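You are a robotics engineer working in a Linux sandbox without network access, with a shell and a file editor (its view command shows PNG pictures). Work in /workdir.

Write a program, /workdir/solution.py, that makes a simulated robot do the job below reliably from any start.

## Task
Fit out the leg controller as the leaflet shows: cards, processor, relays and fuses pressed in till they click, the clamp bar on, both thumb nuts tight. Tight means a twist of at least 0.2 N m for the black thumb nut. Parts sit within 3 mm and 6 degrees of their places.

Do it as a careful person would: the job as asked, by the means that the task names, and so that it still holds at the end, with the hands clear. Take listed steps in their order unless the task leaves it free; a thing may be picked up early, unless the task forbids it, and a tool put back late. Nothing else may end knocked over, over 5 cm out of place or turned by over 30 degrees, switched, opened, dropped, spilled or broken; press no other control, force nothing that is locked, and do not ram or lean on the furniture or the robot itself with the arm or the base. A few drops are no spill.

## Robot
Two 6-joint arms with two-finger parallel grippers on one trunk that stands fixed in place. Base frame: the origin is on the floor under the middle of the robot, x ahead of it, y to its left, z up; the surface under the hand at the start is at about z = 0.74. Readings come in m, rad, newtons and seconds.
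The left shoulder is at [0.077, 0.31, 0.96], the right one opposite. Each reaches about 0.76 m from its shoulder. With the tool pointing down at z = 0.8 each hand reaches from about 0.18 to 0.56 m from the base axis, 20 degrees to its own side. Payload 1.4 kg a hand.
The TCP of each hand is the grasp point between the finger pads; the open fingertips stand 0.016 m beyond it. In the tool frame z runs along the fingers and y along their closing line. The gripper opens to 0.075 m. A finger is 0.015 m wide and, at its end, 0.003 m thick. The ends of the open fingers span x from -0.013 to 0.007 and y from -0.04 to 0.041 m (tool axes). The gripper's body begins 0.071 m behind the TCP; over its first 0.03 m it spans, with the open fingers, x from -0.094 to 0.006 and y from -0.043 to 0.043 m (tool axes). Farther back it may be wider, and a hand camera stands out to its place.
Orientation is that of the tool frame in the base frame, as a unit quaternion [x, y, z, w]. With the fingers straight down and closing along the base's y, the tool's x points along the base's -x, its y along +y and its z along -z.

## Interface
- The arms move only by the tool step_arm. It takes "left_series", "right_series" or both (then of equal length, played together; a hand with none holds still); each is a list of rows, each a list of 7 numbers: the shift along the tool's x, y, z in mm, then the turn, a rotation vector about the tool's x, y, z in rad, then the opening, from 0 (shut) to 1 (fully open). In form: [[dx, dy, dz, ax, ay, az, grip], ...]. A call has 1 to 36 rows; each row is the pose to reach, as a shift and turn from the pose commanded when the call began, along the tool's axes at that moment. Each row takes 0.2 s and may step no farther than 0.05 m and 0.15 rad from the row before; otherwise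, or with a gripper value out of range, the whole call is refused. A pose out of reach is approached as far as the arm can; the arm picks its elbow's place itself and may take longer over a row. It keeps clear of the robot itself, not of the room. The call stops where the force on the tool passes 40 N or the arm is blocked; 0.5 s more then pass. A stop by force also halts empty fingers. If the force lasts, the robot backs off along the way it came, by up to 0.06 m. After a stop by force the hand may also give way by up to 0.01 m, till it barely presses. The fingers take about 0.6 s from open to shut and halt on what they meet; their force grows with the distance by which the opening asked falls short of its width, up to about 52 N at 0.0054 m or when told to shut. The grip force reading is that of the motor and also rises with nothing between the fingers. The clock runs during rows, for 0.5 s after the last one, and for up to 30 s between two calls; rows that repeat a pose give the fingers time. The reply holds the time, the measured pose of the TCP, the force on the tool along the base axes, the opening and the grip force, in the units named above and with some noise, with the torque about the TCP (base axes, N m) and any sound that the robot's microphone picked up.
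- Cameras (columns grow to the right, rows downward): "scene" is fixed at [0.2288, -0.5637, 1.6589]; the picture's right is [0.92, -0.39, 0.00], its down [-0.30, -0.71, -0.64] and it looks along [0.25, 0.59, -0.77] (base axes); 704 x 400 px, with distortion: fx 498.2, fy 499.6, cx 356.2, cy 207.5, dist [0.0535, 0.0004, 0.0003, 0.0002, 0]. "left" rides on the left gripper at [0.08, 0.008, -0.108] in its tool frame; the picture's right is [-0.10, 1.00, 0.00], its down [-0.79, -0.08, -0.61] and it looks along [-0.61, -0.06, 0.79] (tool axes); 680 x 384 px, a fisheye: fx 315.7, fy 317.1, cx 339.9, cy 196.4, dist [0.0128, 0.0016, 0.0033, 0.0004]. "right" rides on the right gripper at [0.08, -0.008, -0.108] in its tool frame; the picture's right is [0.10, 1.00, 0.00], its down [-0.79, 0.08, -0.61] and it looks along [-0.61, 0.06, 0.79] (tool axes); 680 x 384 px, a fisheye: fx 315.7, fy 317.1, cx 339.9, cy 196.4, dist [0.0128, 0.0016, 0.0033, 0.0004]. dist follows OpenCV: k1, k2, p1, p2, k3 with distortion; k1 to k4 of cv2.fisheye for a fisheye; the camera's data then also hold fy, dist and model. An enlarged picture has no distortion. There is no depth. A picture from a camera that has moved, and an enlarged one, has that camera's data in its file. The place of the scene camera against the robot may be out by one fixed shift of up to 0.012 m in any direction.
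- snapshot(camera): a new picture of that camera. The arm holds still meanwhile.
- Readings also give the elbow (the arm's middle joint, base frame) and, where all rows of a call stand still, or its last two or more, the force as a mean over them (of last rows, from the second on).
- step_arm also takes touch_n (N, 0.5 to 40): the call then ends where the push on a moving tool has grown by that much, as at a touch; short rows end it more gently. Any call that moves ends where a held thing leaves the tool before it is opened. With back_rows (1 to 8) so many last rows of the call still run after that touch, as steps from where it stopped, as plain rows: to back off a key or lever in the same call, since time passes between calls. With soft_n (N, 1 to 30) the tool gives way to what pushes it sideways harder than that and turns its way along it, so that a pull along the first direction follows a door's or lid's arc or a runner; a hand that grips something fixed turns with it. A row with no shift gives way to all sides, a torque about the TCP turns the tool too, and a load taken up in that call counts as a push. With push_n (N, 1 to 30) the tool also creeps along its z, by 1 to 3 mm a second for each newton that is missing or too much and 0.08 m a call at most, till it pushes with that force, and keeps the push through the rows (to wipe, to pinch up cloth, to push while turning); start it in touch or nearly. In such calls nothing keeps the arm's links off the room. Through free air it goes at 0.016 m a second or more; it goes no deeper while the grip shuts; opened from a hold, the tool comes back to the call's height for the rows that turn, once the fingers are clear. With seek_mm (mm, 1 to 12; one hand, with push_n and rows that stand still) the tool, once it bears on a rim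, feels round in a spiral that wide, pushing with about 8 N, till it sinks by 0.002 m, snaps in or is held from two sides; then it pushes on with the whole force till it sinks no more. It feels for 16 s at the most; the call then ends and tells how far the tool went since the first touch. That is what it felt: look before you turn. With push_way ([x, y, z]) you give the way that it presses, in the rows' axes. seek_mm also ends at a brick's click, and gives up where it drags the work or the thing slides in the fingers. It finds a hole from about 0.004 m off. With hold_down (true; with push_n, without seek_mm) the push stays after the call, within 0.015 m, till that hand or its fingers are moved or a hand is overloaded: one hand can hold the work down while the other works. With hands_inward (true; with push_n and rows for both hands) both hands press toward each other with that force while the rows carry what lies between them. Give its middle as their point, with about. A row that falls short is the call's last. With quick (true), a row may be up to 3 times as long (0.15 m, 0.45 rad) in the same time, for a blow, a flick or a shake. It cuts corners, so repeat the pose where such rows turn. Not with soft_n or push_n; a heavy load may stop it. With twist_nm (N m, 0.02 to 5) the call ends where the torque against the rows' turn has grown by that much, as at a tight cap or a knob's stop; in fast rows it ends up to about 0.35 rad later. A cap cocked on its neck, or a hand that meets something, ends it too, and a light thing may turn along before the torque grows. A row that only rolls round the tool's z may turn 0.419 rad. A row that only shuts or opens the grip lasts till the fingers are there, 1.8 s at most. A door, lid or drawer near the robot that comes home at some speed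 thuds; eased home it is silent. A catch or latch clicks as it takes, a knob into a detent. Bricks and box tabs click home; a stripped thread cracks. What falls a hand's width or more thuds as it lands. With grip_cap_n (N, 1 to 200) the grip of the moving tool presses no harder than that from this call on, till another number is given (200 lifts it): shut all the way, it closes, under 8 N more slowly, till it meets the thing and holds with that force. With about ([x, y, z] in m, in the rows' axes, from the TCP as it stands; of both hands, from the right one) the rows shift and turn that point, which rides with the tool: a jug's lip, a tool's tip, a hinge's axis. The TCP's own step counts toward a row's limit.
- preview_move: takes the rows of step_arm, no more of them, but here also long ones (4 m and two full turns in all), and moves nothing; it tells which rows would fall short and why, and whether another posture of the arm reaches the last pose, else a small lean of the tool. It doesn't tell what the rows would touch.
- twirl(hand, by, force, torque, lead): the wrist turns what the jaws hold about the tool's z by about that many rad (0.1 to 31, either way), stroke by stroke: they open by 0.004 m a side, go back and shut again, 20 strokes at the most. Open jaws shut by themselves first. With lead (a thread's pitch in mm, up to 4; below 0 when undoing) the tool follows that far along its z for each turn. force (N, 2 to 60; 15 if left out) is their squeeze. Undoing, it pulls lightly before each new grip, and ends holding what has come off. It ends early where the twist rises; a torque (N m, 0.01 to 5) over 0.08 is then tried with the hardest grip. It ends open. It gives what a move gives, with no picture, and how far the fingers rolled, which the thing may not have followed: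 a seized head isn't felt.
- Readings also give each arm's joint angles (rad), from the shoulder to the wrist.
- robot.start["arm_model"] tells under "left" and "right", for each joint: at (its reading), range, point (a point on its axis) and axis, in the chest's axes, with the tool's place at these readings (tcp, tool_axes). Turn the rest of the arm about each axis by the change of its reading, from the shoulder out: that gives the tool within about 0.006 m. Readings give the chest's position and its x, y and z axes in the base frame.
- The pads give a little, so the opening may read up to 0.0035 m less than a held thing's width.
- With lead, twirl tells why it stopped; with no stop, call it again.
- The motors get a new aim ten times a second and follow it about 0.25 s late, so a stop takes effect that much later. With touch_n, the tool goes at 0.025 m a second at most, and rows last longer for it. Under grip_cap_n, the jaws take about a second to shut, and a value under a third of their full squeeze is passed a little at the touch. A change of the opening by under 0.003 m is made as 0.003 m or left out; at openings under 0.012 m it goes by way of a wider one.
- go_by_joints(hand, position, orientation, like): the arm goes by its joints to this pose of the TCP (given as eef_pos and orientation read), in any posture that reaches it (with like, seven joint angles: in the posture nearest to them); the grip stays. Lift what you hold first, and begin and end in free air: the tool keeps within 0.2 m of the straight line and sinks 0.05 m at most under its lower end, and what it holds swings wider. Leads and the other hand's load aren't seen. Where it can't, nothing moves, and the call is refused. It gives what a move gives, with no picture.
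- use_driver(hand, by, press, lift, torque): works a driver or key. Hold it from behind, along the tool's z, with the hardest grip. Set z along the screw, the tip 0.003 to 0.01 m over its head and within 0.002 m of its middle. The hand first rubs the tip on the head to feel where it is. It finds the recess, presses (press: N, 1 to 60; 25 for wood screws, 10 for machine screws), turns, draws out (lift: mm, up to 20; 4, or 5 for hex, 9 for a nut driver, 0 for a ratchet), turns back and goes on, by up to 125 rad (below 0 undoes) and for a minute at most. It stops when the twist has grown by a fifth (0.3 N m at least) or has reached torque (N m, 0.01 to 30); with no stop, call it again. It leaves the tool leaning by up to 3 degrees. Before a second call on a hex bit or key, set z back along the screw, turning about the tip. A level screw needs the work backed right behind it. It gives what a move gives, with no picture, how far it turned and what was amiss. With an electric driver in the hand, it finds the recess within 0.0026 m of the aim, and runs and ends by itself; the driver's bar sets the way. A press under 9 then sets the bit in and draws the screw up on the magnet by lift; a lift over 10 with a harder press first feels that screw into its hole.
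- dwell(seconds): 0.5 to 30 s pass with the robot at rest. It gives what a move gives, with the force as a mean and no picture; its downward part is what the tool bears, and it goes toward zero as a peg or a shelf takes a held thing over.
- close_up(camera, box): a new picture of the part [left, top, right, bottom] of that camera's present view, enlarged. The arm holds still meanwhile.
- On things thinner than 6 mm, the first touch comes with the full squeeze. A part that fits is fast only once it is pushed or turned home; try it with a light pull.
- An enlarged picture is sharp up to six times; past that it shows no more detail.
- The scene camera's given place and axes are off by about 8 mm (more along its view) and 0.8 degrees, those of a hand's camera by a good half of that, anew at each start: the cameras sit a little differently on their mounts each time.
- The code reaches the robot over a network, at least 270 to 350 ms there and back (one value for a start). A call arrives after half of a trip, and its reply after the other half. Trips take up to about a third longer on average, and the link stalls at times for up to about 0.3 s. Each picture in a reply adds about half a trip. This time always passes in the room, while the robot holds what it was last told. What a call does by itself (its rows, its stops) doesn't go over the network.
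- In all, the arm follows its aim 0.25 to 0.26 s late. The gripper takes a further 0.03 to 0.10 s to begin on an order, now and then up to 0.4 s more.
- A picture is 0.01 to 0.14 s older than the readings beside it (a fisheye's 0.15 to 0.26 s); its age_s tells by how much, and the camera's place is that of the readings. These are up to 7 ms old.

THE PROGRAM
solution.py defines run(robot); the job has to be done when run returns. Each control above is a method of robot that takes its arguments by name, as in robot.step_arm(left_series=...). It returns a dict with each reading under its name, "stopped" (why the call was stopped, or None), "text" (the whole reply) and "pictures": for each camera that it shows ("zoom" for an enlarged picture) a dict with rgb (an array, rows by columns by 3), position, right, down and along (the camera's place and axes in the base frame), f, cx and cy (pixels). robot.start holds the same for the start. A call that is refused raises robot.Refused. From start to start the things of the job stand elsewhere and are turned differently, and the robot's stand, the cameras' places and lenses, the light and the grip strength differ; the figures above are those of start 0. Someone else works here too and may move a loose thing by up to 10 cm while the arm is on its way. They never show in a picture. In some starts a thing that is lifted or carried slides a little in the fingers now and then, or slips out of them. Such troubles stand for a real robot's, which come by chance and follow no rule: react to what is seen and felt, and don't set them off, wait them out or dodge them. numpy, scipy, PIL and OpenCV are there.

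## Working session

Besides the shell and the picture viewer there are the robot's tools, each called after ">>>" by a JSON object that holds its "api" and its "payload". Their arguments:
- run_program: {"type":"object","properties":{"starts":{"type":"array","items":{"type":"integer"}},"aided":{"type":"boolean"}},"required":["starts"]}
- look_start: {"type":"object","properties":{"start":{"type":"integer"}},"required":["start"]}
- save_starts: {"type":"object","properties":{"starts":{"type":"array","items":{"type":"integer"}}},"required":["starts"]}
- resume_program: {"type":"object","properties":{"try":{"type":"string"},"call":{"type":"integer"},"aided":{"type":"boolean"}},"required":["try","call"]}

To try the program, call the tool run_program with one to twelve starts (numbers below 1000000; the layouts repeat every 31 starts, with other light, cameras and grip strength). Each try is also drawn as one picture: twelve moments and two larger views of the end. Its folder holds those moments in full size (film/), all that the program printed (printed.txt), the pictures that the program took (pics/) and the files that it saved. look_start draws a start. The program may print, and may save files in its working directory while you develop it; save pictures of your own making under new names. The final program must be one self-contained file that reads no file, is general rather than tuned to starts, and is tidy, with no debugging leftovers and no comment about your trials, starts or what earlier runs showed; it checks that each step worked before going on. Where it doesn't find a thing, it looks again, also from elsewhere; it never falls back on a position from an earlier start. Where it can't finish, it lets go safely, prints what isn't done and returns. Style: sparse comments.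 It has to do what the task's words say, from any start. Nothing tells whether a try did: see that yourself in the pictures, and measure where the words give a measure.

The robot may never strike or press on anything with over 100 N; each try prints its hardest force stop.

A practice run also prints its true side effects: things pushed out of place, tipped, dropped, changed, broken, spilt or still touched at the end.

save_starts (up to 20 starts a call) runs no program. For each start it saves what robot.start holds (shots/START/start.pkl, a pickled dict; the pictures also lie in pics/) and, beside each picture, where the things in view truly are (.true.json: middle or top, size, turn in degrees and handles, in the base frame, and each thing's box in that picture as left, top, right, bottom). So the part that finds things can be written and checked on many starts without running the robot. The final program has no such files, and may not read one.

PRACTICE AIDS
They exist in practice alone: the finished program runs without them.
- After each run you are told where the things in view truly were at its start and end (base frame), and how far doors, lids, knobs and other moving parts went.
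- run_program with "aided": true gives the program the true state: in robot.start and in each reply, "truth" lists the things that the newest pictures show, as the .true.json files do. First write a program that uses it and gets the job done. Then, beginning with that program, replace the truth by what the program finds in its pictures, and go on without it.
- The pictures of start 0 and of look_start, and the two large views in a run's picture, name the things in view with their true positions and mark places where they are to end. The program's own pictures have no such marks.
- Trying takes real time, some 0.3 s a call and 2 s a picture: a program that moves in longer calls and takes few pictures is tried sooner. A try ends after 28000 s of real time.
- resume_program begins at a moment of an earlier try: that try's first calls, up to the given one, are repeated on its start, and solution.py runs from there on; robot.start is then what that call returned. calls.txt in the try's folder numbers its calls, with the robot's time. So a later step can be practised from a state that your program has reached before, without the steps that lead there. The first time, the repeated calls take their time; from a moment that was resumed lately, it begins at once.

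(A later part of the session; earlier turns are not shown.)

```bash
cd /workdir; ls; wc -l src/* dev/*; cat src/10_geom.py
```

```text
build.py
dev
mont.py
old
pics
runs
shots
sol.py
solution.py
src
start0
tmp
   158 src/10_geom.py
   132 src/20_model.py
   130 src/25_things.py
    42 src/27_kinds.py
   267 src/30_vision.py
   142 src/35_search.py
   243 src/40_arm.py
   108 src/45_space.py
   223 src/50_world.py
    34 dev/ba0.py
    44 dev/cal_board.py
    42 dev/cal_ch.py
    55 dev/cal_grip.py
    35 dev/cal_nut.py
    69 dev/cal_parts.py
    26 dev/fkerr.py
    22 dev/fkerr2.py
    20 dev/fric.py
    23 dev/kp.py
    12 dev/kq.py
    25 dev/load.py
    80 dev/m1.py
    80 dev/m2.py
    75 dev/m3.py
    70 dev/m4.py
    20 dev/m5.py
    58 dev/m6.py
    27 dev/m7.py
    28 dev/m8.py
    63 dev/off.py
    48 dev/rec.py
     9 dev/s1.py
    11 dev/show.py
    50 dev/simple.py
    64 dev/vis.py
     1 dev/x.py
  2536 total
import functools
import itertools
import math

import cv2
import numpy as np
from scipy.spatial.transform import Rotation

# Lengths are in mm throughout; poses are 4 x 4 matrices.

DEBUG = False
DEG = math.pi / 180
EX, EY, EZ = np.eye(3)


def unit(v):
    v = np.asarray(v, float)
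    return v / (np.linalg.norm(v, axis=-1, keepdims=True) + 1e-12)


def norm(v):
    return float(np.linalg.norm(v))


def rot(w):
    return cv2.Rodrigues(np.asarray(w, float))[0]


def rotvec(R):
    return Rotation.from_matrix(R).as_rotvec()


def angle(Ra, Rb):
    return math.acos(max(-1.0, min(1.0, (float((Ra * Rb).sum()) - 1) / 2)))


def pose(R=None, p=(0, 0, 0)):
    T = np.eye(4)
    if R is not None:
        T[:3, :3] = R
    T[:3, 3] = p
    return T


def inv(T):
    return pose(T[:3, :3].T, -T[:3, :3].T @ T[:3, 3])


def apply(T, pts):
    return np.asarray(pts, float) @ T[:3, :3].T + T[:3, 3]


def spread(poses, pts):
    """The points under each of many poses."""
    return np.asarray(pts, float) @ poses[:, :3, :3].transpose(0, 2, 1) + poses[:, None, :3, 3]


def poses_of(R, p):
    T = np.zeros((len(R), 4, 4))
    T[:, :3, :3], T[:, :3, 3], T[:, 3, 3] = R, p, 1
    return T


def backed(T, d):
    """A tool pose drawn back along its fingers."""
    return T @ pose(None, [0, 0, -d])


def shifted(T, d):
    return pose(T[:3, :3], T[:3, 3] + d)


def turned(T, w, about):
    R = rot(w)
    return pose(R @ T[:3, :3], R @ (T[:3, 3] - about) + about)


def between(A, B, s):
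    w = rotvec(A[:3, :3].T @ B[:3, :3])
    return pose(A[:3, :3] @ rot(w * s), A[:3, 3] + (B[:3, 3] - A[:3, 3]) * s)


def yaw_of(T):
    return math.atan2(T[1, 0], T[0, 0])


def wrap(a):
    return (a + math.pi) % (2 * math.pi) - math.pi


def frame(z, y):
    z = unit(z)
    y = unit(y - z * np.dot(y, z))
    return np.column_stack([np.cross(y, z), y, z])


# ---------------------------------------------------------------- kinematics

ARM_BASE = {'left': np.array([60., 300., 960.]), 'right': np.array([60., -300., 960.])}
SHOULDER, UPPER, FORE, ELBOW_BEND, WRIST = 20.0, 264.0, 252.3, 0.2402, 74.0
TCP_IN_WRIST = np.array([44.0, 0.0, 166.3])
Q_LOW = np.array([-2.4, -1.536, 0.035, -1.536, -1.536, -2.059])
Q_HIGH = np.array([2.4, 2.059, 2.75, 1.536, 1.536, 2.059])


def ik_many(hand, R, p, offset=0.0):
    """Joint angles for n tool poses, and how far (rad) each stays from the arm's limits."""
    W = p - R @ TCP_IN_WRIST - ARM_BASE[hand]
    az = np.arctan2(W[:, 1], W[:, 0])
    c, s = np.cos(az), np.sin(az)
    x, z = R[:, :, 0], R[:, :, 2]
    zr, zn = z[:, 0] * c + z[:, 1] * s, z[:, 1] * c - z[:, 0] * s
    pitch = np.arctan2(zr, z[:, 2]) % (2 * math.pi)
    pitch = np.where(pitch > 5.5, pitch - 2 * math.pi, pitch)
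    sp, cp = np.sin(pitch), np.cos(pitch)
    x0 = np.column_stack([cp * c, cp * s, -sp])
    roll = np.arctan2((np.cross(x0, x) * z).sum(1), (x0 * x).sum(1))
    r = np.hypot(W[:, 0], W[:, 1]) - WRIST * sp - SHOULDER
    h = W[:, 2] - WRIST * cp
    d = np.hypot(r, h)
    bend = np.arccos(np.clip((d * d - UPPER ** 2 - FORE ** 2) / (2 * UPPER * FORE), -1, 1))
    q2 = np.arctan2(r, h) - np.arctan2(FORE * np.sin(bend), UPPER + FORE * np.cos(bend))
    q3 = bend + ELBOW_BEND
    q = np.column_stack([az, q2, q3, pitch - q2 - q3, np.arcsin(np.clip(zn, -1, 1)), roll]) - offset
    margin = np.minimum(q - Q_LOW, Q_HIGH - q).min(1)
    return q, np.minimum(margin, np.minimum((UPPER + FORE - d - 2) / 80, q[:, 2] - ELBOW_BEND - 0.15))


def ik(hand, T):
    q, margin = ik_many(hand, T[None, :3, :3], T[None, :3, 3])
    return q[0], float(margin[0])


def fk(hand, q):
    """The tool's pose, and each joint's point and axis."""
    radial = np.array([math.cos(q[0]), math.sin(q[0]), 0])
    side = np.array([-radial[1], radial[0], 0])

    def along(a):
        return radial * math.sin(a) + EZ * math.cos(a)

    shoulder = ARM_BASE[hand] + SHOULDER * radial
    elbow = shoulder + UPPER * along(q[1])
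    wrist = elbow + FORE * along(q[1] + q[2] - ELBOW_BEND)
    d = along(q[1] + q[2] + q[3])
    centre = wrist + WRIST * d
    z = d * math.cos(q[4]) + side * math.sin(q[4])
    x0 = along(q[1] + q[2] + q[3] + math.pi / 2)
    y0 = side * math.cos(q[4]) - d * math.sin(q[4])
    c, s = math.cos(q[5]), math.sin(q[5])
    R = np.column_stack([x0 * c + y0 * s, y0 * c - x0 * s, z])
    points = np.array([ARM_BASE[hand], shoulder, elbow, wrist, centre, centre])
    return pose(R, centre + R @ TCP_IN_WRIST), points, np.array([EZ, side, side, side, -x0, z])


def jacobian(hand, q):
    T, points, axes = fk(hand, q)
    return np.vstack([np.cross(axes, T[:3, 3] - points).T, axes.T])
```

```bash
cd /workdir; cat src/20_model.py src/25_things.py src/27_kinds.py
```

```text
# ---------------------------------------------------------------- solid models

MATERIALS = ['purple', 'red', 'orange', 'yellow', 'green', 'blue', 'gold', 'metal', 'black',
             'white', 'cream', 'pcb', 'mat', 'grey', 'slot', 'brass', 'finger', 'dark']
MAT = {name: i for i, name in enumerate(MATERIALS)}
NOTHING = len(MATERIALS)


class Solid:
    """A convex body between two polygons; `soft` is the radius its edges are rounded by."""

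    def __init__(self, low, high, material, soft=0.0, smooth=False, weight=1.0):
        n = len(low)
        self.verts = np.vstack([low, high]).astype(float)
        self.material, self.soft, self.weight = MAT[material], soft, weight
        i = np.arange(n)
        j = (i + 1) % n
        v = self.verts
        normals = unit(np.vstack([np.cross(v[j + n] - v[i], v[i + n] - v[j]),
                                  np.cross(v[i] - v[0], v[j] - v[0]).sum(0),
                                  np.cross(v[i + n] - v[n], v[j + n] - v[n]).sum(0)]))
        on = np.vstack([(v[i] + v[j] + v[i + n] + v[j + n]) / 4, v[:n].mean(0), v[n:].mean(0)])
        self.normals = normals * np.sign((normals * (on - v.mean(0))).sum(1))[:, None]
        self.offsets = (self.normals * on).sum(1) + soft
        self.edges = np.vstack([np.c_[i, j, i, i * 0 + n], np.c_[i + n, j + n, i, i * 0 + n + 1],
                                np.c_[j, j + n, i, j]])
        self.sharp = np.r_[np.full(2 * n, soft == 0), np.full(n, soft == 0 and not smooth)]


def box(x, y, z, material, soft=0.0, weight=1.0):
    (x0, x1), (y0, y1), (z0, z1) = [(min(a) + soft, max(a) - soft) for a in (x, y, z)]
    ring = [(x0, y0), (x1, y0), (x1, y1), (x0, y1)]
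    return Solid([(*c, z0) for c in ring], [(*c, z1) for c in ring], material, soft, weight=weight)


def span(middle, width):
    return middle - width / 2, middle + width / 2


def slit(x, y, z, weight=1.0):
    return box(x, y, (z - 0.02, z + 0.02), 'slot', weight=weight)


def rod(centre, radius, ends, material, axis=2, sides=16, weight=1.0):
    a = np.arange(sides) * 2 * math.pi / sides
    smooth = sides > 8
    ring = (1 + smooth * 3.3 / sides ** 2) * np.c_[np.cos(a), np.sin(a)]
    low, high = [np.insert(centre + r * ring, axis, e, axis=1) for r, e in zip(np.broadcast_to(radius, 2), ends)]
    return Solid(low, high, material, smooth=smooth, weight=weight)


class Model:
    def __init__(self, solids):
        self.solids = solids
        first_vert = np.cumsum([0] + [len(s.verts) for s in solids])
        self.first_face = np.cumsum([0] + [len(s.normals) for s in solids])[:-1]
        self.verts = np.vstack([s.verts for s in solids])
        self.normals = np.vstack([s.normals for s in solids])
        self.offsets = np.concatenate([s.offsets for s in solids])
        self.cores = np.concatenate([s.offsets - s.soft for s in solids])
        self.edges = np.vstack([s.edges + [v, v, f, f]
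                                for s, v, f in zip(solids, first_vert, self.first_face)])
        self.sharp = np.concatenate([s.sharp for s in solids])
        self.owner = np.concatenate([np.full(len(s.edges), i) for i, s in enumerate(solids)])
        self.material = np.array([s.material for s in solids])
        self.soft = np.array([s.soft for s in solids])
        self.weight = np.array([s.weight for s in solids])
        self.low = np.array([s.verts.min(0) - s.soft for s in solids])
        self.high = np.array([s.verts.max(0) + s.soft for s in solids])
        self.odd = [i for i, s in enumerate(solids)
                    if len(s.normals) != 6 or np.abs(s.normals).max(1).min() < 0.99999]
        self.centre = (self.low.min(0) + self.high.max(0)) / 2
        self.radius = norm(self.high.max(0) - self.centre)

    def cast(self, origin, rays):
        """Depth and solid index of the first hit of each ray (inf and -1 for a miss)."""
        depth, index = np.full(len(rays), np.inf), np.full(len(rays), -1)
        to = self.centre - origin
        near = np.flatnonzero(to @ to - (rays @ to) ** 2 / (rays * rays).sum(1) < self.radius ** 2)
        if not len(near):
            return depth, index
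        d = rays[near]
        over = (1 / np.where(np.abs(d) < 1e-9, 1e-9, d)).astype(np.float32)
        enter, leave = np.float32(0), np.float32(1e9)
        for k in range(3):
            a = over[:, k, None] * (self.low[:, k] - origin[k]).astype(np.float32)
            b = over[:, k, None] * (self.high[:, k] - origin[k]).astype(np.float32)
            enter, leave = np.maximum(enter, np.minimum(a, b)), np.minimum(leave, np.maximum(a, b))
        enter[enter > leave] = np.inf
        for i in self.odd:
            some = np.flatnonzero(enter[:, i] < np.inf)
            if len(some):
                s = self.solids[i]
                slope = d[some] @ s.normals.T + 1e-12
                t = (s.offsets - s.normals @ origin) / slope
                first = np.where(slope < 0, t, 0).max(1)
                enter[some, i] = np.where(first <= np.where(slope > 0, t, 1e9).min(1), first, np.inf)
        best = enter.argmin(1)
        depth[near] = enter[np.arange(len(near)), best]
        index[near] = np.where(depth[near] < np.inf, best, -1)
        return depth, index

    def distance(self, pts):
        """A lower bound of the distance from each point to the model; negative inside."""
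        flat = np.float32(pts.reshape(-1, 3).T)
        nearest = np.full(flat.shape[1], np.inf, np.float32)
        for s in self.solids:
            np.minimum(nearest, (np.float32(s.normals) @ flat - np.float32(s.offsets[:, None])).max(0), out=nearest)
        return nearest.reshape(pts.shape[:-1])

    @functools.lru_cache(None)
    def wire(self, pitch):
        """Points along the edges, at most `pitch` apart."""
        pts = []
        for s in self.solids:
            verts = s.verts + np.sign(s.verts - s.verts.mean(0)) * s.soft
            pts += [np.linspace(a, b, int(norm(b - a) / pitch) + 2) for a, b in verts[s.edges[:, :2]]]
        pts = np.vstack(pts)
        return pts[np.unique(np.round(pts / (0.6 * pitch)), axis=0, return_index=True)[1]]


def cast_all(things, origin, rays):
    """First hits among (model, pose) pairs: depth, material, thing and solid."""
    n = len(rays)
    depth, material = np.full(n, np.inf), np.full(n, NOTHING)
    thing, solid = np.full(n, -1), np.full(n, -1)
    for k, (model, T) in enumerate(things):
        d, i = model.cast((origin - T[:3, 3]) @ T[:3, :3], rays @ T[:3, :3])
        nearer = d < depth
        depth[nearer], material[nearer] = d[nearer], model.material[i[nearer]]
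        thing[nearer], solid[nearer] = k, i[nearer]
    return depth, material, thing, solid
# ---------------------------------------------------------------- the things

FINGER = [(16, -5.5, 2.63), (-9.2, -28.7, 7.2), (-20, -36.6, 11.4), (-35, -51.3, 17.8),
          (-46, -71, 22.4), (-56, -91, 22.8)]    # z, x of the swept edge, thickness
TIP_Z, FINGER_EDGE = 16.0, 6.2


def pad_relief(z):
    return -0.32 + (TIP_Z - z) * 0.0386


@functools.lru_cache(400)
def gripper_model(gap):
    solids = []
    for s in (-1, 1):
        rings = [[(x, s * (gap / 2 + y), z) for x, y in ((FINGER_EDGE, pad_relief(z)), (FINGER_EDGE, out),
                                                         (swept, out), (swept, pad_relief(z)))]
                 for z, swept, out in FINGER]
        for k in range(5):
            solids.append(Solid(rings[k + 1], rings[k], 'finger', weight=float(k < 4)))
            solids[-1].sharp[:] = False
    solids += [box((-94, 6), (-48, 48), (-80, -66), 'finger', weight=0),
               box((-90, 6), span(0, gap + 46), (-66, -54), 'finger', weight=0),
               rod((-44, 0), 30, (-200, -80), 'finger', sides=8, weight=0)]
    return Model(solids)


TABLE = 740.0
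FUSE_COLOURS = ['yellow', 'green', 'orange', 'red']
PCB_TOP, POST_TOP, STUD_TOP, BAR_HEIGHT = 23.6, 71.2, 90.0, 8.0
CARD_SEATS = [(-54 + 36 * i, 42, 32.6) for i in range(4)]
FUSE_SEATS = [(-102 + 26 * i, -38, 35.6) for i in range(4)]
RELAY_SEATS = [(62, -38, 34.6), (100, -38, 34.6)]
PROCESSOR_SEAT = (18, -38, 32.0)
POSTS = [(-100, 42), (100, 42)]


def chassis_model():
    z = PCB_TOP
    solids = [box((-118, 118), (-73, 73), (z - 1.5, z), 'pcb'),
              box((-120, 120), (-75, 75), (0, 20), 'metal', weight=0),
              box(span(7, 6), (-63.6, -22.6), (z, 32), 'black'),
              box(span(29, 6), (-63.6, -12.6), (z, 32), 'black')]
    for x, y, top in CARD_SEATS:
        solids += [box(span(x, 14), span(y, 48), (z, top), 'white'),
                   slit(span(x, 1.9), (y - 19.2, y - 6.9), top), slit(span(x, 1.9), (y - 3.2, y + 19.1), top)]
    for (x, y, top), colour in zip(FUSE_SEATS, FUSE_COLOURS):
        solids += [box(span(x, 13), span(y, 34), (z, top), 'black'),
                   box(span(x, 13), span(-61, 7.2), (z, z + 0.1), colour)]
        solids += [slit(span(x, 1.3), span(y + s * 8.2, 8.3), top) for s in (-1, 1)]
    for x, y, top in RELAY_SEATS:
        solids.append(box(span(x, 25), span(y, 31), (z, top), 'cream'))
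        solids += [slit(span(x + a, 1.3), span(y + b, 6.6), top) for a in (-6, 6) for b in (-8, 8)]
    for post in POSTS:
        solids += [rod(post, 6.35, (z, POST_TOP), 'brass', sides=6), rod(post, 3, (POST_TOP, STUD_TOP), 'metal')]
    return Model(solids)


def board_solids():
    return [box(span(0, 250), span(0, 200.6), (10.9, 11), 'mat'),
            box(span(0, 250), span(0, 200), (0, 10.9), 'metal', weight=0),
            box(span(0, 250), (95.2, 101), (11, 25.5), 'grey', weight=0.3)]


def card_board_model():
    solids = board_solids() + [box(span(x, 11), span(8, 30), (11, 19), 'grey') for x in (-67, 67)]
    for x in (-84, -28, 28, 84):
        solids += [box(span(x, 17), span(-58.1, 50), (11, 20.1), 'grey'), slit(span(x, 2.1), span(-58.1, 39.6), 20.1)]
    return Model(solids)


def fuse_board_model():
    solids = board_solids() + [box(span(-72, 32), span(25, 56), (11, 19.3), 'grey', weight=0.3)]
    for x in (-84, -28, 28, 84):
        solids += [box(span(x, 14.1), span(-62.1, 36), (11, 23.2), 'grey'), slit(span(x, 1.6), span(-62.1, 25.5), 23.2)]
    for x in (5, 77):
        solids.append(box(span(x, 26.1), span(24.9, 34.2), (11, 22), 'grey'))
        solids += [slit(span(x + a, 1.6), span(24.9, 23.5), 22) for a in (-6, 6)]
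    return Model(solids)


def card_model():
    solids = [box(span(0, 1.55), (-22, 22), (3.8, 38), 'purple'), box((-3.92, 6.92), (-22, 22), (0, 3.8), 'purple'),
              box(span(0, 1.55), (-19, -7.1), (-7.55, 0), 'gold'), box(span(0, 1.55), (-2.9, 19), (-7.55, 0), 'gold'),
              box((0.78, 3.1), span(0, 30.2), (13, 36), 'metal')]
    solids += [box((3.1, 9.04), span(4.785 * i, 1.5), (13, 36), 'metal') for i in range(-3, 4)]
    solids += [rod((y, 8.4), 3.1, (0.78, 6.7), 'black', axis=0, sides=12) for y in (-13, -4)]
    solids += [box((-2.04, -0.78), span(y, w), span(z, w), 'black')
               for y, z, w in ((0, 22, 10), (13, 10, 5), (-14, 10, 5), (14, 30, 4))]
    return Model(solids)


def processor_model():
    solids = [box((-14, 14), (-27, 27), (2.5, 4), 'red'), box(span(0, 8.5), (-27, -19.7), (4, 7.5), 'metal', 0.8),
              box((-9, 9), span(4, 26), (4, 6.7), 'black')]
    solids += [box((-9, 9), span(4.03 + 4.07 * i, 1.6), (6.7, 16), 'black') for i in range(-3, 4)]
    for x, end in ((-11, 13.4), (11, 23.5)):
        solids += [box(span(x, 2.54), (-23.6, end), (0, 2.5), 'black'),
                   box(span(x, 0.6), (-22.6, end - 1), (-7, 0), 'gold', weight=0.3)]
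    return Model(solids)


def relay_model():
    return Model([box(span(0, 22.1), span(0, 28), (0, 25), 'blue', 1.05)] +
                 [box(span(x, 0.85), span(y, 6.2), (-10, 0), 'metal') for x in (-6, 6) for y in (-8, 8)])


def fuse_model(colour):
    return Model([box(span(0, 8.4), span(0, 28.8), (0, 19.5), colour, 0.7),
                  box(span(0, 9.4), span(0, 29), (17.8, 21), colour, 0.6)] +
                 [box(span(0, 0.8), span(y, 7.8), (-10.8, 0), 'metal') for y in (-8.2, 8.2)])


def bar_model():
    a = np.linspace(-1, 1, 9) * math.pi / 2
    end = np.c_[100.1 + 9.9 * np.cos(a), 9.9 * np.sin(a)]
    low, high = [np.c_[np.vstack([end, -end]), np.full(18, z)] for z in (0, BAR_HEIGHT)]
    return Model([Solid(low, high, 'orange', smooth=True)] +
                 [rod((x, 0), 3.3, span(z, 0.04), 'slot', sides=12) for x in (-100, 100) for z in (0, BAR_HEIGHT)])


def nut_model():
    return Model([rod((0, 0), 12.6, (5, 14), 'dark', sides=20), rod((0, 0), (12.6, 12), (14, 15), 'dark', sides=20),
                  rod((0, 0), 7.3, (0, 5), 'gold'),
                  rod((0, 0), 3.2, span(15, 0.04), 'slot', sides=12), rod((0, 0), 3.6, span(0, 0.04), 'slot', sides=12)])


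CHASSIS, CARD_BOARD, FUSE_BOARD = chassis_model(), card_board_model(), fuse_board_model()
CARD, PROCESSOR, RELAY, BAR, NUT = card_model(), processor_model(), relay_model(), bar_model(), nut_model()
FUSES = {colour: fuse_model(colour) for colour in FUSE_COLOURS}
class Kind:
    """A sort of part: its looks, its seats on the chassis, and the pairs of faces that it can be held by.

    A pair of faces is (axis, the box between them as three ranges, what it costs to use it).
    `travel` is how far the part sinks from where it first touches its seat.
    """

    def __init__(self, name, model, colours, seats, travel, faces, turns=1, flips=False):
        self.name, self.model, self.colours, self.travel, self.faces = name, model, colours, travel, faces
        self.seats = [pose(None, seat) for seat in seats]
        self.symmetries = np.array([pose(rot(EZ * 2 * math.pi * k / turns)) for k in range(turns)])
        if flips:
            over = turned(np.eye(4), EX * math.pi, model.centre)
            self.symmetries = np.vstack([self.symmetries, self.symmetries @ over])
        self.round = turns > 4

    def nearest(self, T, like):
        """Of the poses that look the same as T, the one that is turned most like another."""
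        if self.round:
            return pose(frame(T[:3, 2], like[:3, 1]), T[:3, 3])
        return min(T @ self.symmetries, key=lambda S: angle(S[:3, :3], like[:3, :3]))


CARDS = Kind('motor card', CARD, ['purple', 'gold'], CARD_SEATS, 7.55,
             [(0, [(-1.2, 9), (-15, 15), (13, 36)], 0), (1, [(-0.8, 0.8), (-22, 22), (0, 38)], 0.3),
              (2, [(-0.8, 0.8), (-2, 19), (-7.5, 38)], 4)])
PROCESSORS = Kind('processor', PROCESSOR, ['red', 'black'], [PROCESSOR_SEAT], 7.0,
                  [(0, [(-9, 9), (-9, 17), (4, 16)], 0), (1, [(-9, 9), (-9, 17), (4, 16)], 0),
                   (0, [(-14, 14), (-27, 27), (2.5, 4)], 0.4), (1, [(-14, 14), (-27, 27), (2.5, 4)], 0.8)])
RELAYS = Kind('relay', RELAY, ['blue'], RELAY_SEATS, 10.0,
              [(0, [(-11, 11), (-14, 14), (0, 25)], 0), (1, [(-11, 11), (-14, 14), (0, 25)], 0),
               (2, [(-6.5, 6.5), (-11, 11), (-10, 25)], 4)], turns=2)
FUSE_KINDS = [Kind(colour + ' fuse', FUSES[colour], [colour], [seat], 10.8,
                   [(0, [(-4.3, 4.3), (-14.4, 14.4), (0, 21)], 0), (1, [(-4.2, 4.2), (-14.4, 14.4), (0, 21)], 0),
                    (2, [(-0.4, 0.4), (-12, 12), (-10.8, 21)], 4)], turns=2)
              for colour, seat in zip(FUSE_COLOURS, FUSE_SEATS)][::-1]
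BARS = Kind('clamp bar', BAR, ['orange'], [(0, 42, POST_TOP)], STUD_TOP - POST_TOP,
            [(1, [(-90, 90), (-10, 10), (0, 8)], 0), (2, [(-90, 90), (-10, 10), (0, 8)], 1)], turns=2, flips=True)
NUTS = Kind('thumb nut', NUT, ['dark', 'gold'], [(*post, POST_TOP + BAR_HEIGHT) for post in POSTS],
            STUD_TOP - POST_TOP - BAR_HEIGHT,
            [(1, [(-0.5, 0.5), (-12.7, 12.7), (5, 15)], 0), (2, [(-6, 6), (-6, 6), (0, 15)], 1)], turns=24)
KINDS = [CARDS, PROCESSORS, RELAYS, *FUSE_KINDS, BARS, NUTS]
```

```bash
cd /workdir; cat src/30_vision.py src/35_search.py
```

```text
# ---------------------------------------------------------------- pictures and pose fitting

def step(x, a, b):
    return np.clip((x - a) / (b - a), 0, 1)


def colour_table():
    """How well each of 32^3 white-balanced colours suits each material."""
    g = np.arange(32, dtype=np.float32) * 8 + 4
    rgb = np.stack(np.meshgrid(g, g, g, indexing='ij'), -1).reshape(1, -1, 3)
    h, s, v = cv2.cvtColor(rgb, cv2.COLOR_RGB2HSV)[0].T

    def hue(lo, hi, fade=8):
        return step(np.abs((h - (lo + hi) / 2 + 180) % 360 - 180), (hi - lo) / 2 + fade, (hi - lo) / 2)

    lit = step(v, 14, 30)
    dull = np.maximum(step(s, 0.5, 0.35), step(v, 45, 25))
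    fits = dict(
        purple=hue(255, 305) * step(s, 0.2, 0.35) * lit,
        red=hue(340, 367, 6) * step(s, 0.35, 0.5) * lit,
        orange=hue(15, 30, 5) * step(s, 0.58, 0.72) * lit,
        yellow=hue(42, 60, 5) * step(s, 0.55, 0.7) * step(v, 40, 70),
        green=hue(105, 142) * step(s, 0.4, 0.55) * step(v, 25, 45),
        blue=hue(210, 238) * step(s, 0.38, 0.52) * lit,
        gold=hue(28, 60) * step(s, 0.3, 0.5) * lit,
        metal=step(s, 0.6, 0.4),
        black=step(v, 115, 75) * dull,
        white=step(s, 0.35, 0.2) * step(v, 50, 100),
        cream=step(s, 0.4, 0.25) * step(v, 50, 100),
        pcb=hue(115, 170, 12) * step(s, 0.15, 0.35),
        mat=hue(95, 180, 20) * step(s, 0.05, 0.12) * step(s, 0.55, 0.4),
        grey=np.maximum(hue(185, 250, 20), step(s, 0.15, 0.05)) * step(s, 0.5, 0.36) * step(v, 30, 60),
        slot=step(v, 170, 100),
        brass=hue(25, 110, 15) * step(s, 0.3, 0.5),
        finger=step(v, 130, 90) * dull,
        dark=step(v, 120, 80) * dull)
    return np.array([fits[m] for m in MATERIALS] + [np.ones_like(v)], np.float32)


COLOURS = colour_table()
DISTINCT = np.isin(np.arange(NOTHING + 1), [MAT[m] for m in (
    'purple', 'red', 'orange', 'yellow', 'green', 'blue', 'black', 'pcb', 'mat', 'finger')])


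def colour_index(rgb):
    q = np.clip(rgb, 0, 255).astype(np.int32) >> 3
    return q[..., 0] << 10 | q[..., 1] << 5 | q[..., 2]


class View:
    """An undistorted picture with its camera's pose T; `screens` are things that ride with it."""

    def __init__(self, picture, T, gain=(1, 1, 1), screens=()):
        self.rgb = picture['rgb']
        self.balance(gain)
        self.f, self.c = picture['f'], np.array([picture['cx'], picture['cy']])
        self.size = np.array(picture['rgb'].shape[1::-1])
        self.T, self.screens = T, list(screens)

    def balance(self, gain):
        self.gain, self.levels, self.masks = np.float32(gain), [self.rgb], {}

    def level(self, k):
        while len(self.levels) <= k:
            self.levels.append(cv2.pyrDown(self.levels[-1]))
        return self.levels[k]

    def project(self, pts):
        v = (pts - self.T[:3, 3]) @ self.T[:3, :3]
        depth = np.maximum(v[..., 2], 1.0)
        return v[..., :2] / depth[..., None] * self.f + self.c, depth

    def rays(self, uv):
        xy = (uv - self.c) / self.f
        return xy @ self.T[:3, :2].T + self.T[:3, 2]

    def inside(self, uv, margin=0):
        return ((uv >= margin) & (uv <= self.size - 1 - margin)).all(-1)

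    def sample(self, uv, k=0):
        m = (uv / 2 ** k).astype(np.float32)
        return cv2.remap(self.level(k), m[..., 0], m[..., 1], cv2.INTER_LINEAR,
                         borderMode=cv2.BORDER_REPLICATE) * self.gain

    def mask(self, material, uv, k=0):
        """How well the picture suits a material at these places; dark also means darker than the surroundings."""
        rgb = self.sample(uv, k)
        fits = COLOURS[MAT[material]][colour_index(rgb)]
        if material == 'dark':
            if material not in self.masks:
                width = int(32 * self.f / 8 / max(self.T[2, 3] - TABLE, 130)) | 1
                disc = cv2.getStructuringElement(cv2.MORPH_ELLIPSE, (width + 2, width + 2))
                self.masks[material] = cv2.morphologyEx(self.level(3).max(2), cv2.MORPH_CLOSE, disc, borderValue=255)
            m = np.float32(uv / 8)
            around_it = cv2.remap(self.masks[material], m[..., 0], m[..., 1], cv2.INTER_LINEAR,
                                  borderMode=cv2.BORDER_REPLICATE)
            fits = fits * step((rgb / self.gain).max(-1) / (around_it + 1.0), 0.78, 0.6)
        return fits

    def level_for(self, point, size):
        return int(np.clip(math.log2(max(size * self.f / norm(point - self.T[:3, 3]), 1)), 0, 3))

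    def cast(self, things, uv):
        near = [(m, self.T @ T) for m, T in self.screens]
        return cast_all(list(things) + near, self.T[:3, 3], self.rays(uv))


class Outline:
    """Points on the visible edges of a posed model, with the material on either side."""

    def __init__(self, view, model, T, others=(), count=300, side=1.2):
        self.view = view
        facing = model.normals @ ((view.T[:3, 3] - T[:3, 3]) @ T[:3, :3]) > model.cores
        e = model.edges
        fa, fb = facing[e[:, 2]], facing[e[:, 3]]
        uv, depth = view.project(apply(T, model.verts))
        a, b = uv[e[:, 0]], uv[e[:, 1]]
        length = np.linalg.norm(b - a, axis=1)
        shown = ((fa != fb) | (fa & fb & model.sharp)) & (length > 0.5) & (model.weight[model.owner] > 0)
        shown &= (np.minimum(depth[e[:, 0]], depth[e[:, 1]]) > 15)
        shown &= (np.maximum(a, b) > 0).all(1) & (np.minimum(a, b) < view.size).all(1)
        ends = np.cumsum(np.where(shown, np.minimum(length, view.size.max()), 0))
        at = np.arange(0.5, ends[-1], max(3.0, ends[-1] / (2 * count)))
        k = np.searchsorted(ends, at)
        t = 0.04 + 0.92 * (ends[k] - at) / np.minimum(length[k], view.size.max())
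        pts = model.verts[e[k, 0]] * t[:, None] + model.verts[e[k, 1]] * (1 - t[:, None])
        p, z = view.project(apply(T, pts))
        keep = view.inside(p, 4)
        k, t, pts, p, z = k[keep], t[keep], pts[keep], p[keep], z[keep]
        own = model.owner[k]
        normal = ((b - a) / (length[:, None] + 1e-9))[k, ::-1] * [1, -1]
        middle = view.project(apply(T, (model.low + model.high) / 2))[0]
        normal *= np.where(((p - middle[own]) * normal).sum(1) < 0, -1, 1)[:, None]
        rim = model.soft[own] * view.f / z
        p = p + normal * rim[:, None]
        n = len(p)
        beside = np.vstack([p - side * normal, p + (side + 0.45 * rim[:, None]) * normal])
        d, material, thing, solid = view.cast([(model, T)] + list(others), beside)
        slack = 0.5 + 2 * model.soft[own] + 4 * side * z / view.f
        crease = (fa & fb)[k]
        keep = (thing[:n] == 0) & (solid[:n] == own) & (d[n:] > z - slack)
        keep &= ~crease | ((thing[n:] == 0) & (solid[n:] == own))
        same = material[:n] == material[n:]
        keep &= ~(same & ~crease & (d[n:] < z + slack))
        self.edge, self.t, self.pts, self.normal, self.rim = k[keep], t[keep], pts[keep], normal[keep], rim[keep]
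        self.inner, self.outer = material[:n][keep], material[n:][keep]
        self.weight = (model.weight[own] * np.where(same, 0.35, 1.0))[keep]

    def place(self, T):
        uv, depth = self.view.project(apply(T, self.pts))
        return uv + self.normal * self.rim[:, None], depth

    def search(self, T, k, reach):
        """Find the strongest fitting edges across each point, at pyramid level k."""
        uv = self.place(T)[0]
        s = np.arange(-reach - 3, reach + 4) * 2.0 ** k
        line = uv[:, None] + self.normal[:, None] * s[None, :, None]
        across = self.normal[:, None, ::-1] * [1, -1] * 2.0 ** k
        c = sum(self.view.sample(line + across * a, k) for a in (-1.2, 0, 1.2)) / 3
        index = colour_index(c)
        inner = COLOURS[self.inner[:, None], index]
        outer = np.where(((self.outer == NOTHING) & DISTINCT[self.inner])[:, None], 1 - 0.9 * inner,
                         COLOURS[self.outer[:, None], index])
        d = c[:, 2:] - c[:, :-2]
        grey = d.mean(2, keepdims=True)
        g = np.sqrt(grey[..., 0] ** 2 + 2 * ((d - grey) ** 2).mean(2))
        dark = (self.outer == MAT['slot']) * 1.0 - (self.inner == MAT['slot'])
        mid, before, after = g[:, 2:-2], g[:, 1:-3], g[:, 3:-1]
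        contrast = mid / (4 + 0.06 * c[:, 3:-3].mean(2))
        score = contrast ** 2 / (1 + contrast ** 2) * (mid >= before) * (mid > after)
        score *= dark[:, None] * grey[:, 2:-2, 0] <= 0
        score *= 0.03 + 0.97 * np.maximum(inner[:, 1:-5], inner[:, :-6] * 0.7)
        score *= 0.25 + 0.75 * np.maximum(outer[:, 5:-1], outer[:, 6:] * 0.7)
        shift = s[3:-3] + 2.0 ** k * 0.5 * (after - before) / np.maximum(2 * mid - before - after, 1e-6)
        top = np.argsort(-score * (1 + 0.02 * np.log1p(contrast)), axis=1)[:, :3]
        rows = np.arange(len(uv))[:, None]
        self.score = score[rows, top]
        self.found = (uv * self.normal).sum(1)[:, None] + np.where(self.score > 0, shift[rows, top], 0)

    def match(self, T, sigma):
        """Each point's distance (px) to its likeliest edge, and how well that edge supports it."""
        uv, depth = self.place(T)
        r = self.found - (uv * self.normal).sum(1)[:, None]
        support = self.score * np.exp(-0.5 * (r / sigma) ** 2)
        best = support.argmax(1)
        rows = np.arange(len(r))
        return r[rows, best], support[rows, best], uv, depth

    def gradient(self, uv, depth):
        """Pixels along each normal per mm that the point moves."""
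        view = self.view
        g = np.c_[self.normal, -((uv - view.c) / view.f * self.normal).sum(1)]
        return g @ view.T[:3, :3].T * (view.f / depth)[:, None]


class Fit:
    """A fitted pose; `info` is the information on a turn about `centre` and a shift."""

    def __init__(self, T, centre, quality=0.0, seen=0.0, info=None):
        self.T, self.centre, self.quality, self.seen = T, centre, quality, seen
        self.info = np.zeros((6, 6)) if info is None else info


def stiffness(turn, shift):
    return np.diag(1 / np.r_[np.broadcast_to(turn, 3) * DEG, np.broadcast_to(shift, 3)] ** 2)


def fit_pose(model, T, views, others=(), error=3.0, prior=None, held=None, count=250, finest=0):
    """Align a model with the edges in the views, from a pose that is off by up to `error` mm.

    `prior` is a pose that the result is drawn to with the information matrix `held`.
    """
    prior = T if prior is None else prior
    held = stiffness(15, 15) if held is None else held
    scales = [v.f / v.project(apply(T, model.centre))[1] for v in views]
    while True:
        levels = [int(np.clip(round(math.log2(max(error * s, 1) / 5)), finest, 4)) for s in scales]
        last = error * max(scales) <= 4.5 * 2 ** finest
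        outlines = []
        for view, k, s in zip(views, levels, scales):
            o = Outline(view, model, T, others, count if last else count * 2 // 3, 1.2 * 2 ** (0.7 * k))
            if len(o.pts) >= 4:
                reach = int(np.clip(error * s / 2 ** k + 1, 3, 16))
                o.search(T, k, reach)
                outlines.append((o, k, reach))
        if not outlines:
            return Fit(T, apply(T, model.centre))
        for width in (0.6, 0.45, 0.3, 0.2, 0.2):
            centre = apply(T, model.centre)
            H, g = np.zeros((6, 6)), np.zeros(6)
            for o, k, reach in outlines:
                r, support, uv, depth = o.match(T, max(0.8, width * reach) * 2 ** k)
                push = o.gradient(uv, depth)
                J = np.c_[np.cross(apply(T, o.pts) - centre, push), push]
                w = support * o.weight * min(1.0, 60 / len(r)) / (0.5 * 2 ** k) ** 2
                H += J.T @ (J * w[:, None])
                g += J.T @ (r * w)
            away = np.r_[rotvec(prior[:3, :3] @ T[:3, :3].T), apply(prior, model.centre) - centre]
            d = np.linalg.solve(H + held, g + held @ away)
            T = shifted(turned(T, d[:3], centre), d[3:])
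        if last:
            break
        error *= 0.5
    good = seen = 0.0
    for o, k, _ in outlines:
        good += (o.match(T, 1.2 * 2 ** k)[1] * o.weight).sum()
        seen += o.weight.sum()
    return Fit(T, apply(T, model.centre), good / seen, seen, H)


def best_fit(model, starts, views, others=(), error=3.0, held=None, count=250):
    """Try each starting pose coarsely, then finish the most promising ones."""
    rough = [fit_pose(model, T, views, others, error, held=held, count=count // 2, finest=1) for T in starts]
    rough.sort(key=lambda fit: -fit.quality)
    kept = []
    for fit in rough:
        if len(kept) < 3 and fit.quality > 0.75 * rough[0].quality and all(
                norm(fit.centre - k.centre) > 1 or angle(fit.T[:3, :3], k.T[:3, :3]) > 2 * DEG for k in kept):
            kept.append(fit)
    fine = [fit_pose(model, fit.T, views, others, 1 + error / 8, held=held, count=count) for fit in kept or rough[:1]]
    return max(fine, key=lambda fit: fit.quality)


def around(T, view, step):
    """The pose T and its neighbours a step to each side, as the view has them."""
    steps = [np.zeros(3)] + [s * step * view.T[:3, k] for k in range(3) for s in (-1, 1)]
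    return [shifted(T, d) for d in steps]
# ---------------------------------------------------------------- recognising a part

GRID, CELL, STAND_OFF = 36, 2.1, 260.0
_templates = {}


def templates(model, colours):
    """The model's colour masks, and rings round them, as seen from all sides."""
    if model not in _templates:
        g = (np.arange(GRID) - (GRID - 1) / 2) * model.radius / 32 * CELL / STAND_OFF
        rays = np.c_[np.tile(g, GRID), np.repeat(g, GRID), np.ones(GRID * GRID)]
        frames, masks, rings, middles = [], [], [], []
        for i in range(260):
            z, a = 1 - (2 * i + 1) / 260, i * 2.399963
            R = frame([math.sqrt(1 - z * z) * math.cos(a), math.sqrt(1 - z * z) * math.sin(a), z],
                      np.array([0.31, 0.95, 0.02]))
            solid = model.cast(model.centre - STAND_OFF * R[:, 2], rays @ R.T)[1]
            seen = np.where(solid < 0, NOTHING, model.material[solid]).reshape(GRID, GRID)
            layers = [np.float32(seen == MAT[c]) for c in colours]
            whole = cv2.dilate(np.float32(seen != NOTHING), np.ones((7, 7), np.uint8))
            frames.append(R)
            masks.append([cv2.GaussianBlur(m, (3, 3), 0.6).ravel() for m in layers])
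            rings.append(cv2.GaussianBlur(whole - layers[0], (3, 3), 0.6).ravel())
            middles.append(layers[0].sum())
        _templates[model] = np.array(frames), np.array(masks), np.array(rings), np.array(middles)
    return _templates[model]


def guesses(model, colours, view, point, others=(), reach=6.0, keep=10):
    """Rough poses near `point` whose coloured areas best match the picture."""
    frames, masks, rings, areas = templates(model, colours)
    cell = model.radius / 32 * CELL
    eye = view.T[:3, 3]
    R = frame(point - eye, view.T[:3, 1])
    size = int(GRID * 1.42 + 2 * reach / cell) + 2
    g = (np.arange(2 * size) - (2 * size - 1) / 2) * cell / 2
    spots = point + g[None, :, None] * R[:, 0] + g[:, None, None] * R[:, 1]
    uv = view.project(spots)[0]
    level = view.level_for(point, cell / 2)
    open_ = view.inside(uv)
    layers = [cv2.resize(view.mask(c, uv, level) * open_, (size, size), interpolation=cv2.INTER_AREA) for c in colours]
    depth = view.cast(others, uv[::2, ::2].reshape(-1, 2))[0].reshape(size, size)
    hidden = (depth < view.project(point)[1] - 4) | ~open_[::2, ::2]
    stack = np.dstack(layers + [np.maximum(layers[0], np.float32(1 - 0.7 * hidden))])
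    steps = np.arange(-round(reach / 3), round(reach / 3) + 1) * 3.0
    placings = [(a, x, y) for a in np.arange(24) * 15 * DEG for x in steps for y in steps
                if math.hypot(x, y) <= reach + 1]
    patches = []
    for a, x, y in placings:
        A = np.array([[math.cos(a), -math.sin(a)], [math.sin(a), math.cos(a)]])
        at = (size - 1) / 2 + np.array([x, y]) / cell - A @ np.full(2, (GRID - 1) / 2)
        patches.append(cv2.warpAffine(stack, np.c_[A, at], (GRID, GRID),
                                      flags=cv2.INTER_LINEAR | cv2.WARP_INVERSE_MAP))
    patches = np.ascontiguousarray(np.array(patches).reshape(len(placings), GRID * GRID, -1).transpose(2, 1, 0))
    hit = masks[:, 0] @ patches[0]
    total = masks[:, 0] @ patches[-1] + rings @ patches[0] + 0.05 * areas.max()
    for k in range(1, len(colours)):
        hit += 0.5 * masks[:, k] @ patches[k]
        total += 0.5 * masks[:, k] @ patches[-1]
    score = hit / total
    out = []
    for flat in np.argsort(-score, axis=None)[:1500]:
        i, j = divmod(flat, len(placings))
        a, x, y = placings[j]
        centre = point + x * R[:, 0] + y * R[:, 1]
        Q = R @ rot(EZ * a) @ frames[i].T
        if all(angle(Q, T[:3, :3]) > 28 * DEG or norm(apply(T, model.centre) - centre) > 10 for T in out):
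            out.append(pose(Q, centre - Q @ model.centre))
            if len(out) == keep:
                break
    return out


def overlap(model, T, colour, view, others=()):
    """How well the model's coloured area covers that colour in the picture, and that area in mm^2."""
    centre = apply(T, model.centre)
    uv, depth = view.project(centre)
    half = (model.radius + 2) * view.f / depth
    g = np.linspace(-half, half, 40)
    spots = uv + np.stack(np.meshgrid(g, g), -1)
    fits = view.mask(colour, spots)
    _, material, thing, _ = view.cast([(model, T)] + list(others), spots.reshape(-1, 2))
    material, thing, open_ = material.reshape(40, 40), thing.reshape(40, 40), view.inside(spots)
    mine = (thing == 0) & (material == MAT[colour]) & open_
    ring = cv2.dilate(np.uint8(thing == 0), np.ones((7, 7), np.uint8)) > 0
    ring &= open_ & ~mine & ((thing <= 0) | (material != MAT[colour]))
    area = mine.sum() * (2 * (model.radius + 2) / 39) ** 2
    return float(fits[mine].sum() / (mine.sum() + fits[ring].sum() + 1)), area


class Ground:
    """A view laid out on a level plane."""

    def __init__(self, view, low, high, height, pitch):
        self.view, self.low, self.height, self.pitch = view, np.array(low, float), height, pitch
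        axes = [np.arange(a, b, pitch) for a, b in zip(low, high)]
        spots = np.stack(np.meshgrid(*axes, [height], indexing='ij'), -1)[:, :, 0]
        self.uv, depth = view.project(spots)
        self.level = view.level_for(np.append(view.T[:2, 3], TABLE), pitch)
        self.open = np.float32(view.inside(self.uv) & (depth < 650))
        for model, T in view.screens:
            self.open *= 1 - self.cover(model, view.T @ T, 3)

    def point(self, index):
        return np.append(self.low + self.pitch * np.array(index), self.height)

    def cover(self, model, T, margin, materials=None):
        """Where the model's solids, or those of certain materials, stand before the plane."""
        eye, out = self.view.T[:3, 3], np.zeros(self.open.shape, np.uint8)
        for solid in model.solids:
            if materials is None or MATERIALS[solid.material] in materials:
                rays = apply(T, solid.verts) - eye
                rays[:, 2] = np.minimum(rays[:, 2], -0.1 * np.linalg.norm(rays, axis=1))
                at = (eye + rays * (self.height - eye[2]) / rays[:, 2:])[:, :2] - self.low
                cv2.fillConvexPoly(out, cv2.convexHull(np.int32(at[:, ::-1] / self.pitch * 8)), 1, shift=3)
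        return cv2.dilate(out, np.ones((3, 3), np.uint8), iterations=max(1, round(margin / self.pitch)))

    def mask(self, colour):
        return self.view.mask(colour, self.uv, self.level) * self.open


def flat_guesses(model, colour, grounds, base, keep):
    """Rough poses of a large thing that lies flat at the height `base`, by where its colour shows."""
    pitch = grounds[0].pitch
    evidence = np.float32(sum(g.mask(colour) - 0.35 * g.open for g in grounds) / (sum(g.open for g in grounds) + 0.1))
    half = int(model.radius / pitch) + 5
    g = np.arange(-half, half + 1) * pitch
    spots = np.stack(np.meshgrid(g, g, [0.0], indexing='ij'), -1).reshape(-1, 3)
    solid = model.cast(EZ * 5000, (spots - EZ * 5000) / 5000)[1].reshape(len(g), -1)
    own = (solid >= 0) & (model.material[solid] == MAT[colour])
    shape = np.float32(2 * own - cv2.dilate(np.uint8(solid >= 0), np.ones((7, 7), np.uint8)))
    found = []
    for a in range(0, 360, 6):
        turn = cv2.getRotationMatrix2D((half, half), a, 1)
        score = cv2.filter2D(evidence, -1, cv2.warpAffine(shape, turn, shape.shape), borderType=cv2.BORDER_CONSTANT)
        at = np.unravel_index(score.argmax(), score.shape)
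        found.append((score[at] / own.sum(), pose(rot(EZ * a * DEG), np.append(grounds[0].point(at)[:2], base))))
    out = []
    for score, T in sorted(found, key=lambda f: -f[0]):
        if score > 0.12 and all(angle(T[:3, :3], S[:3, :3]) > 20 * DEG for S in out):
            out.append(T)
    return out[:keep]
```

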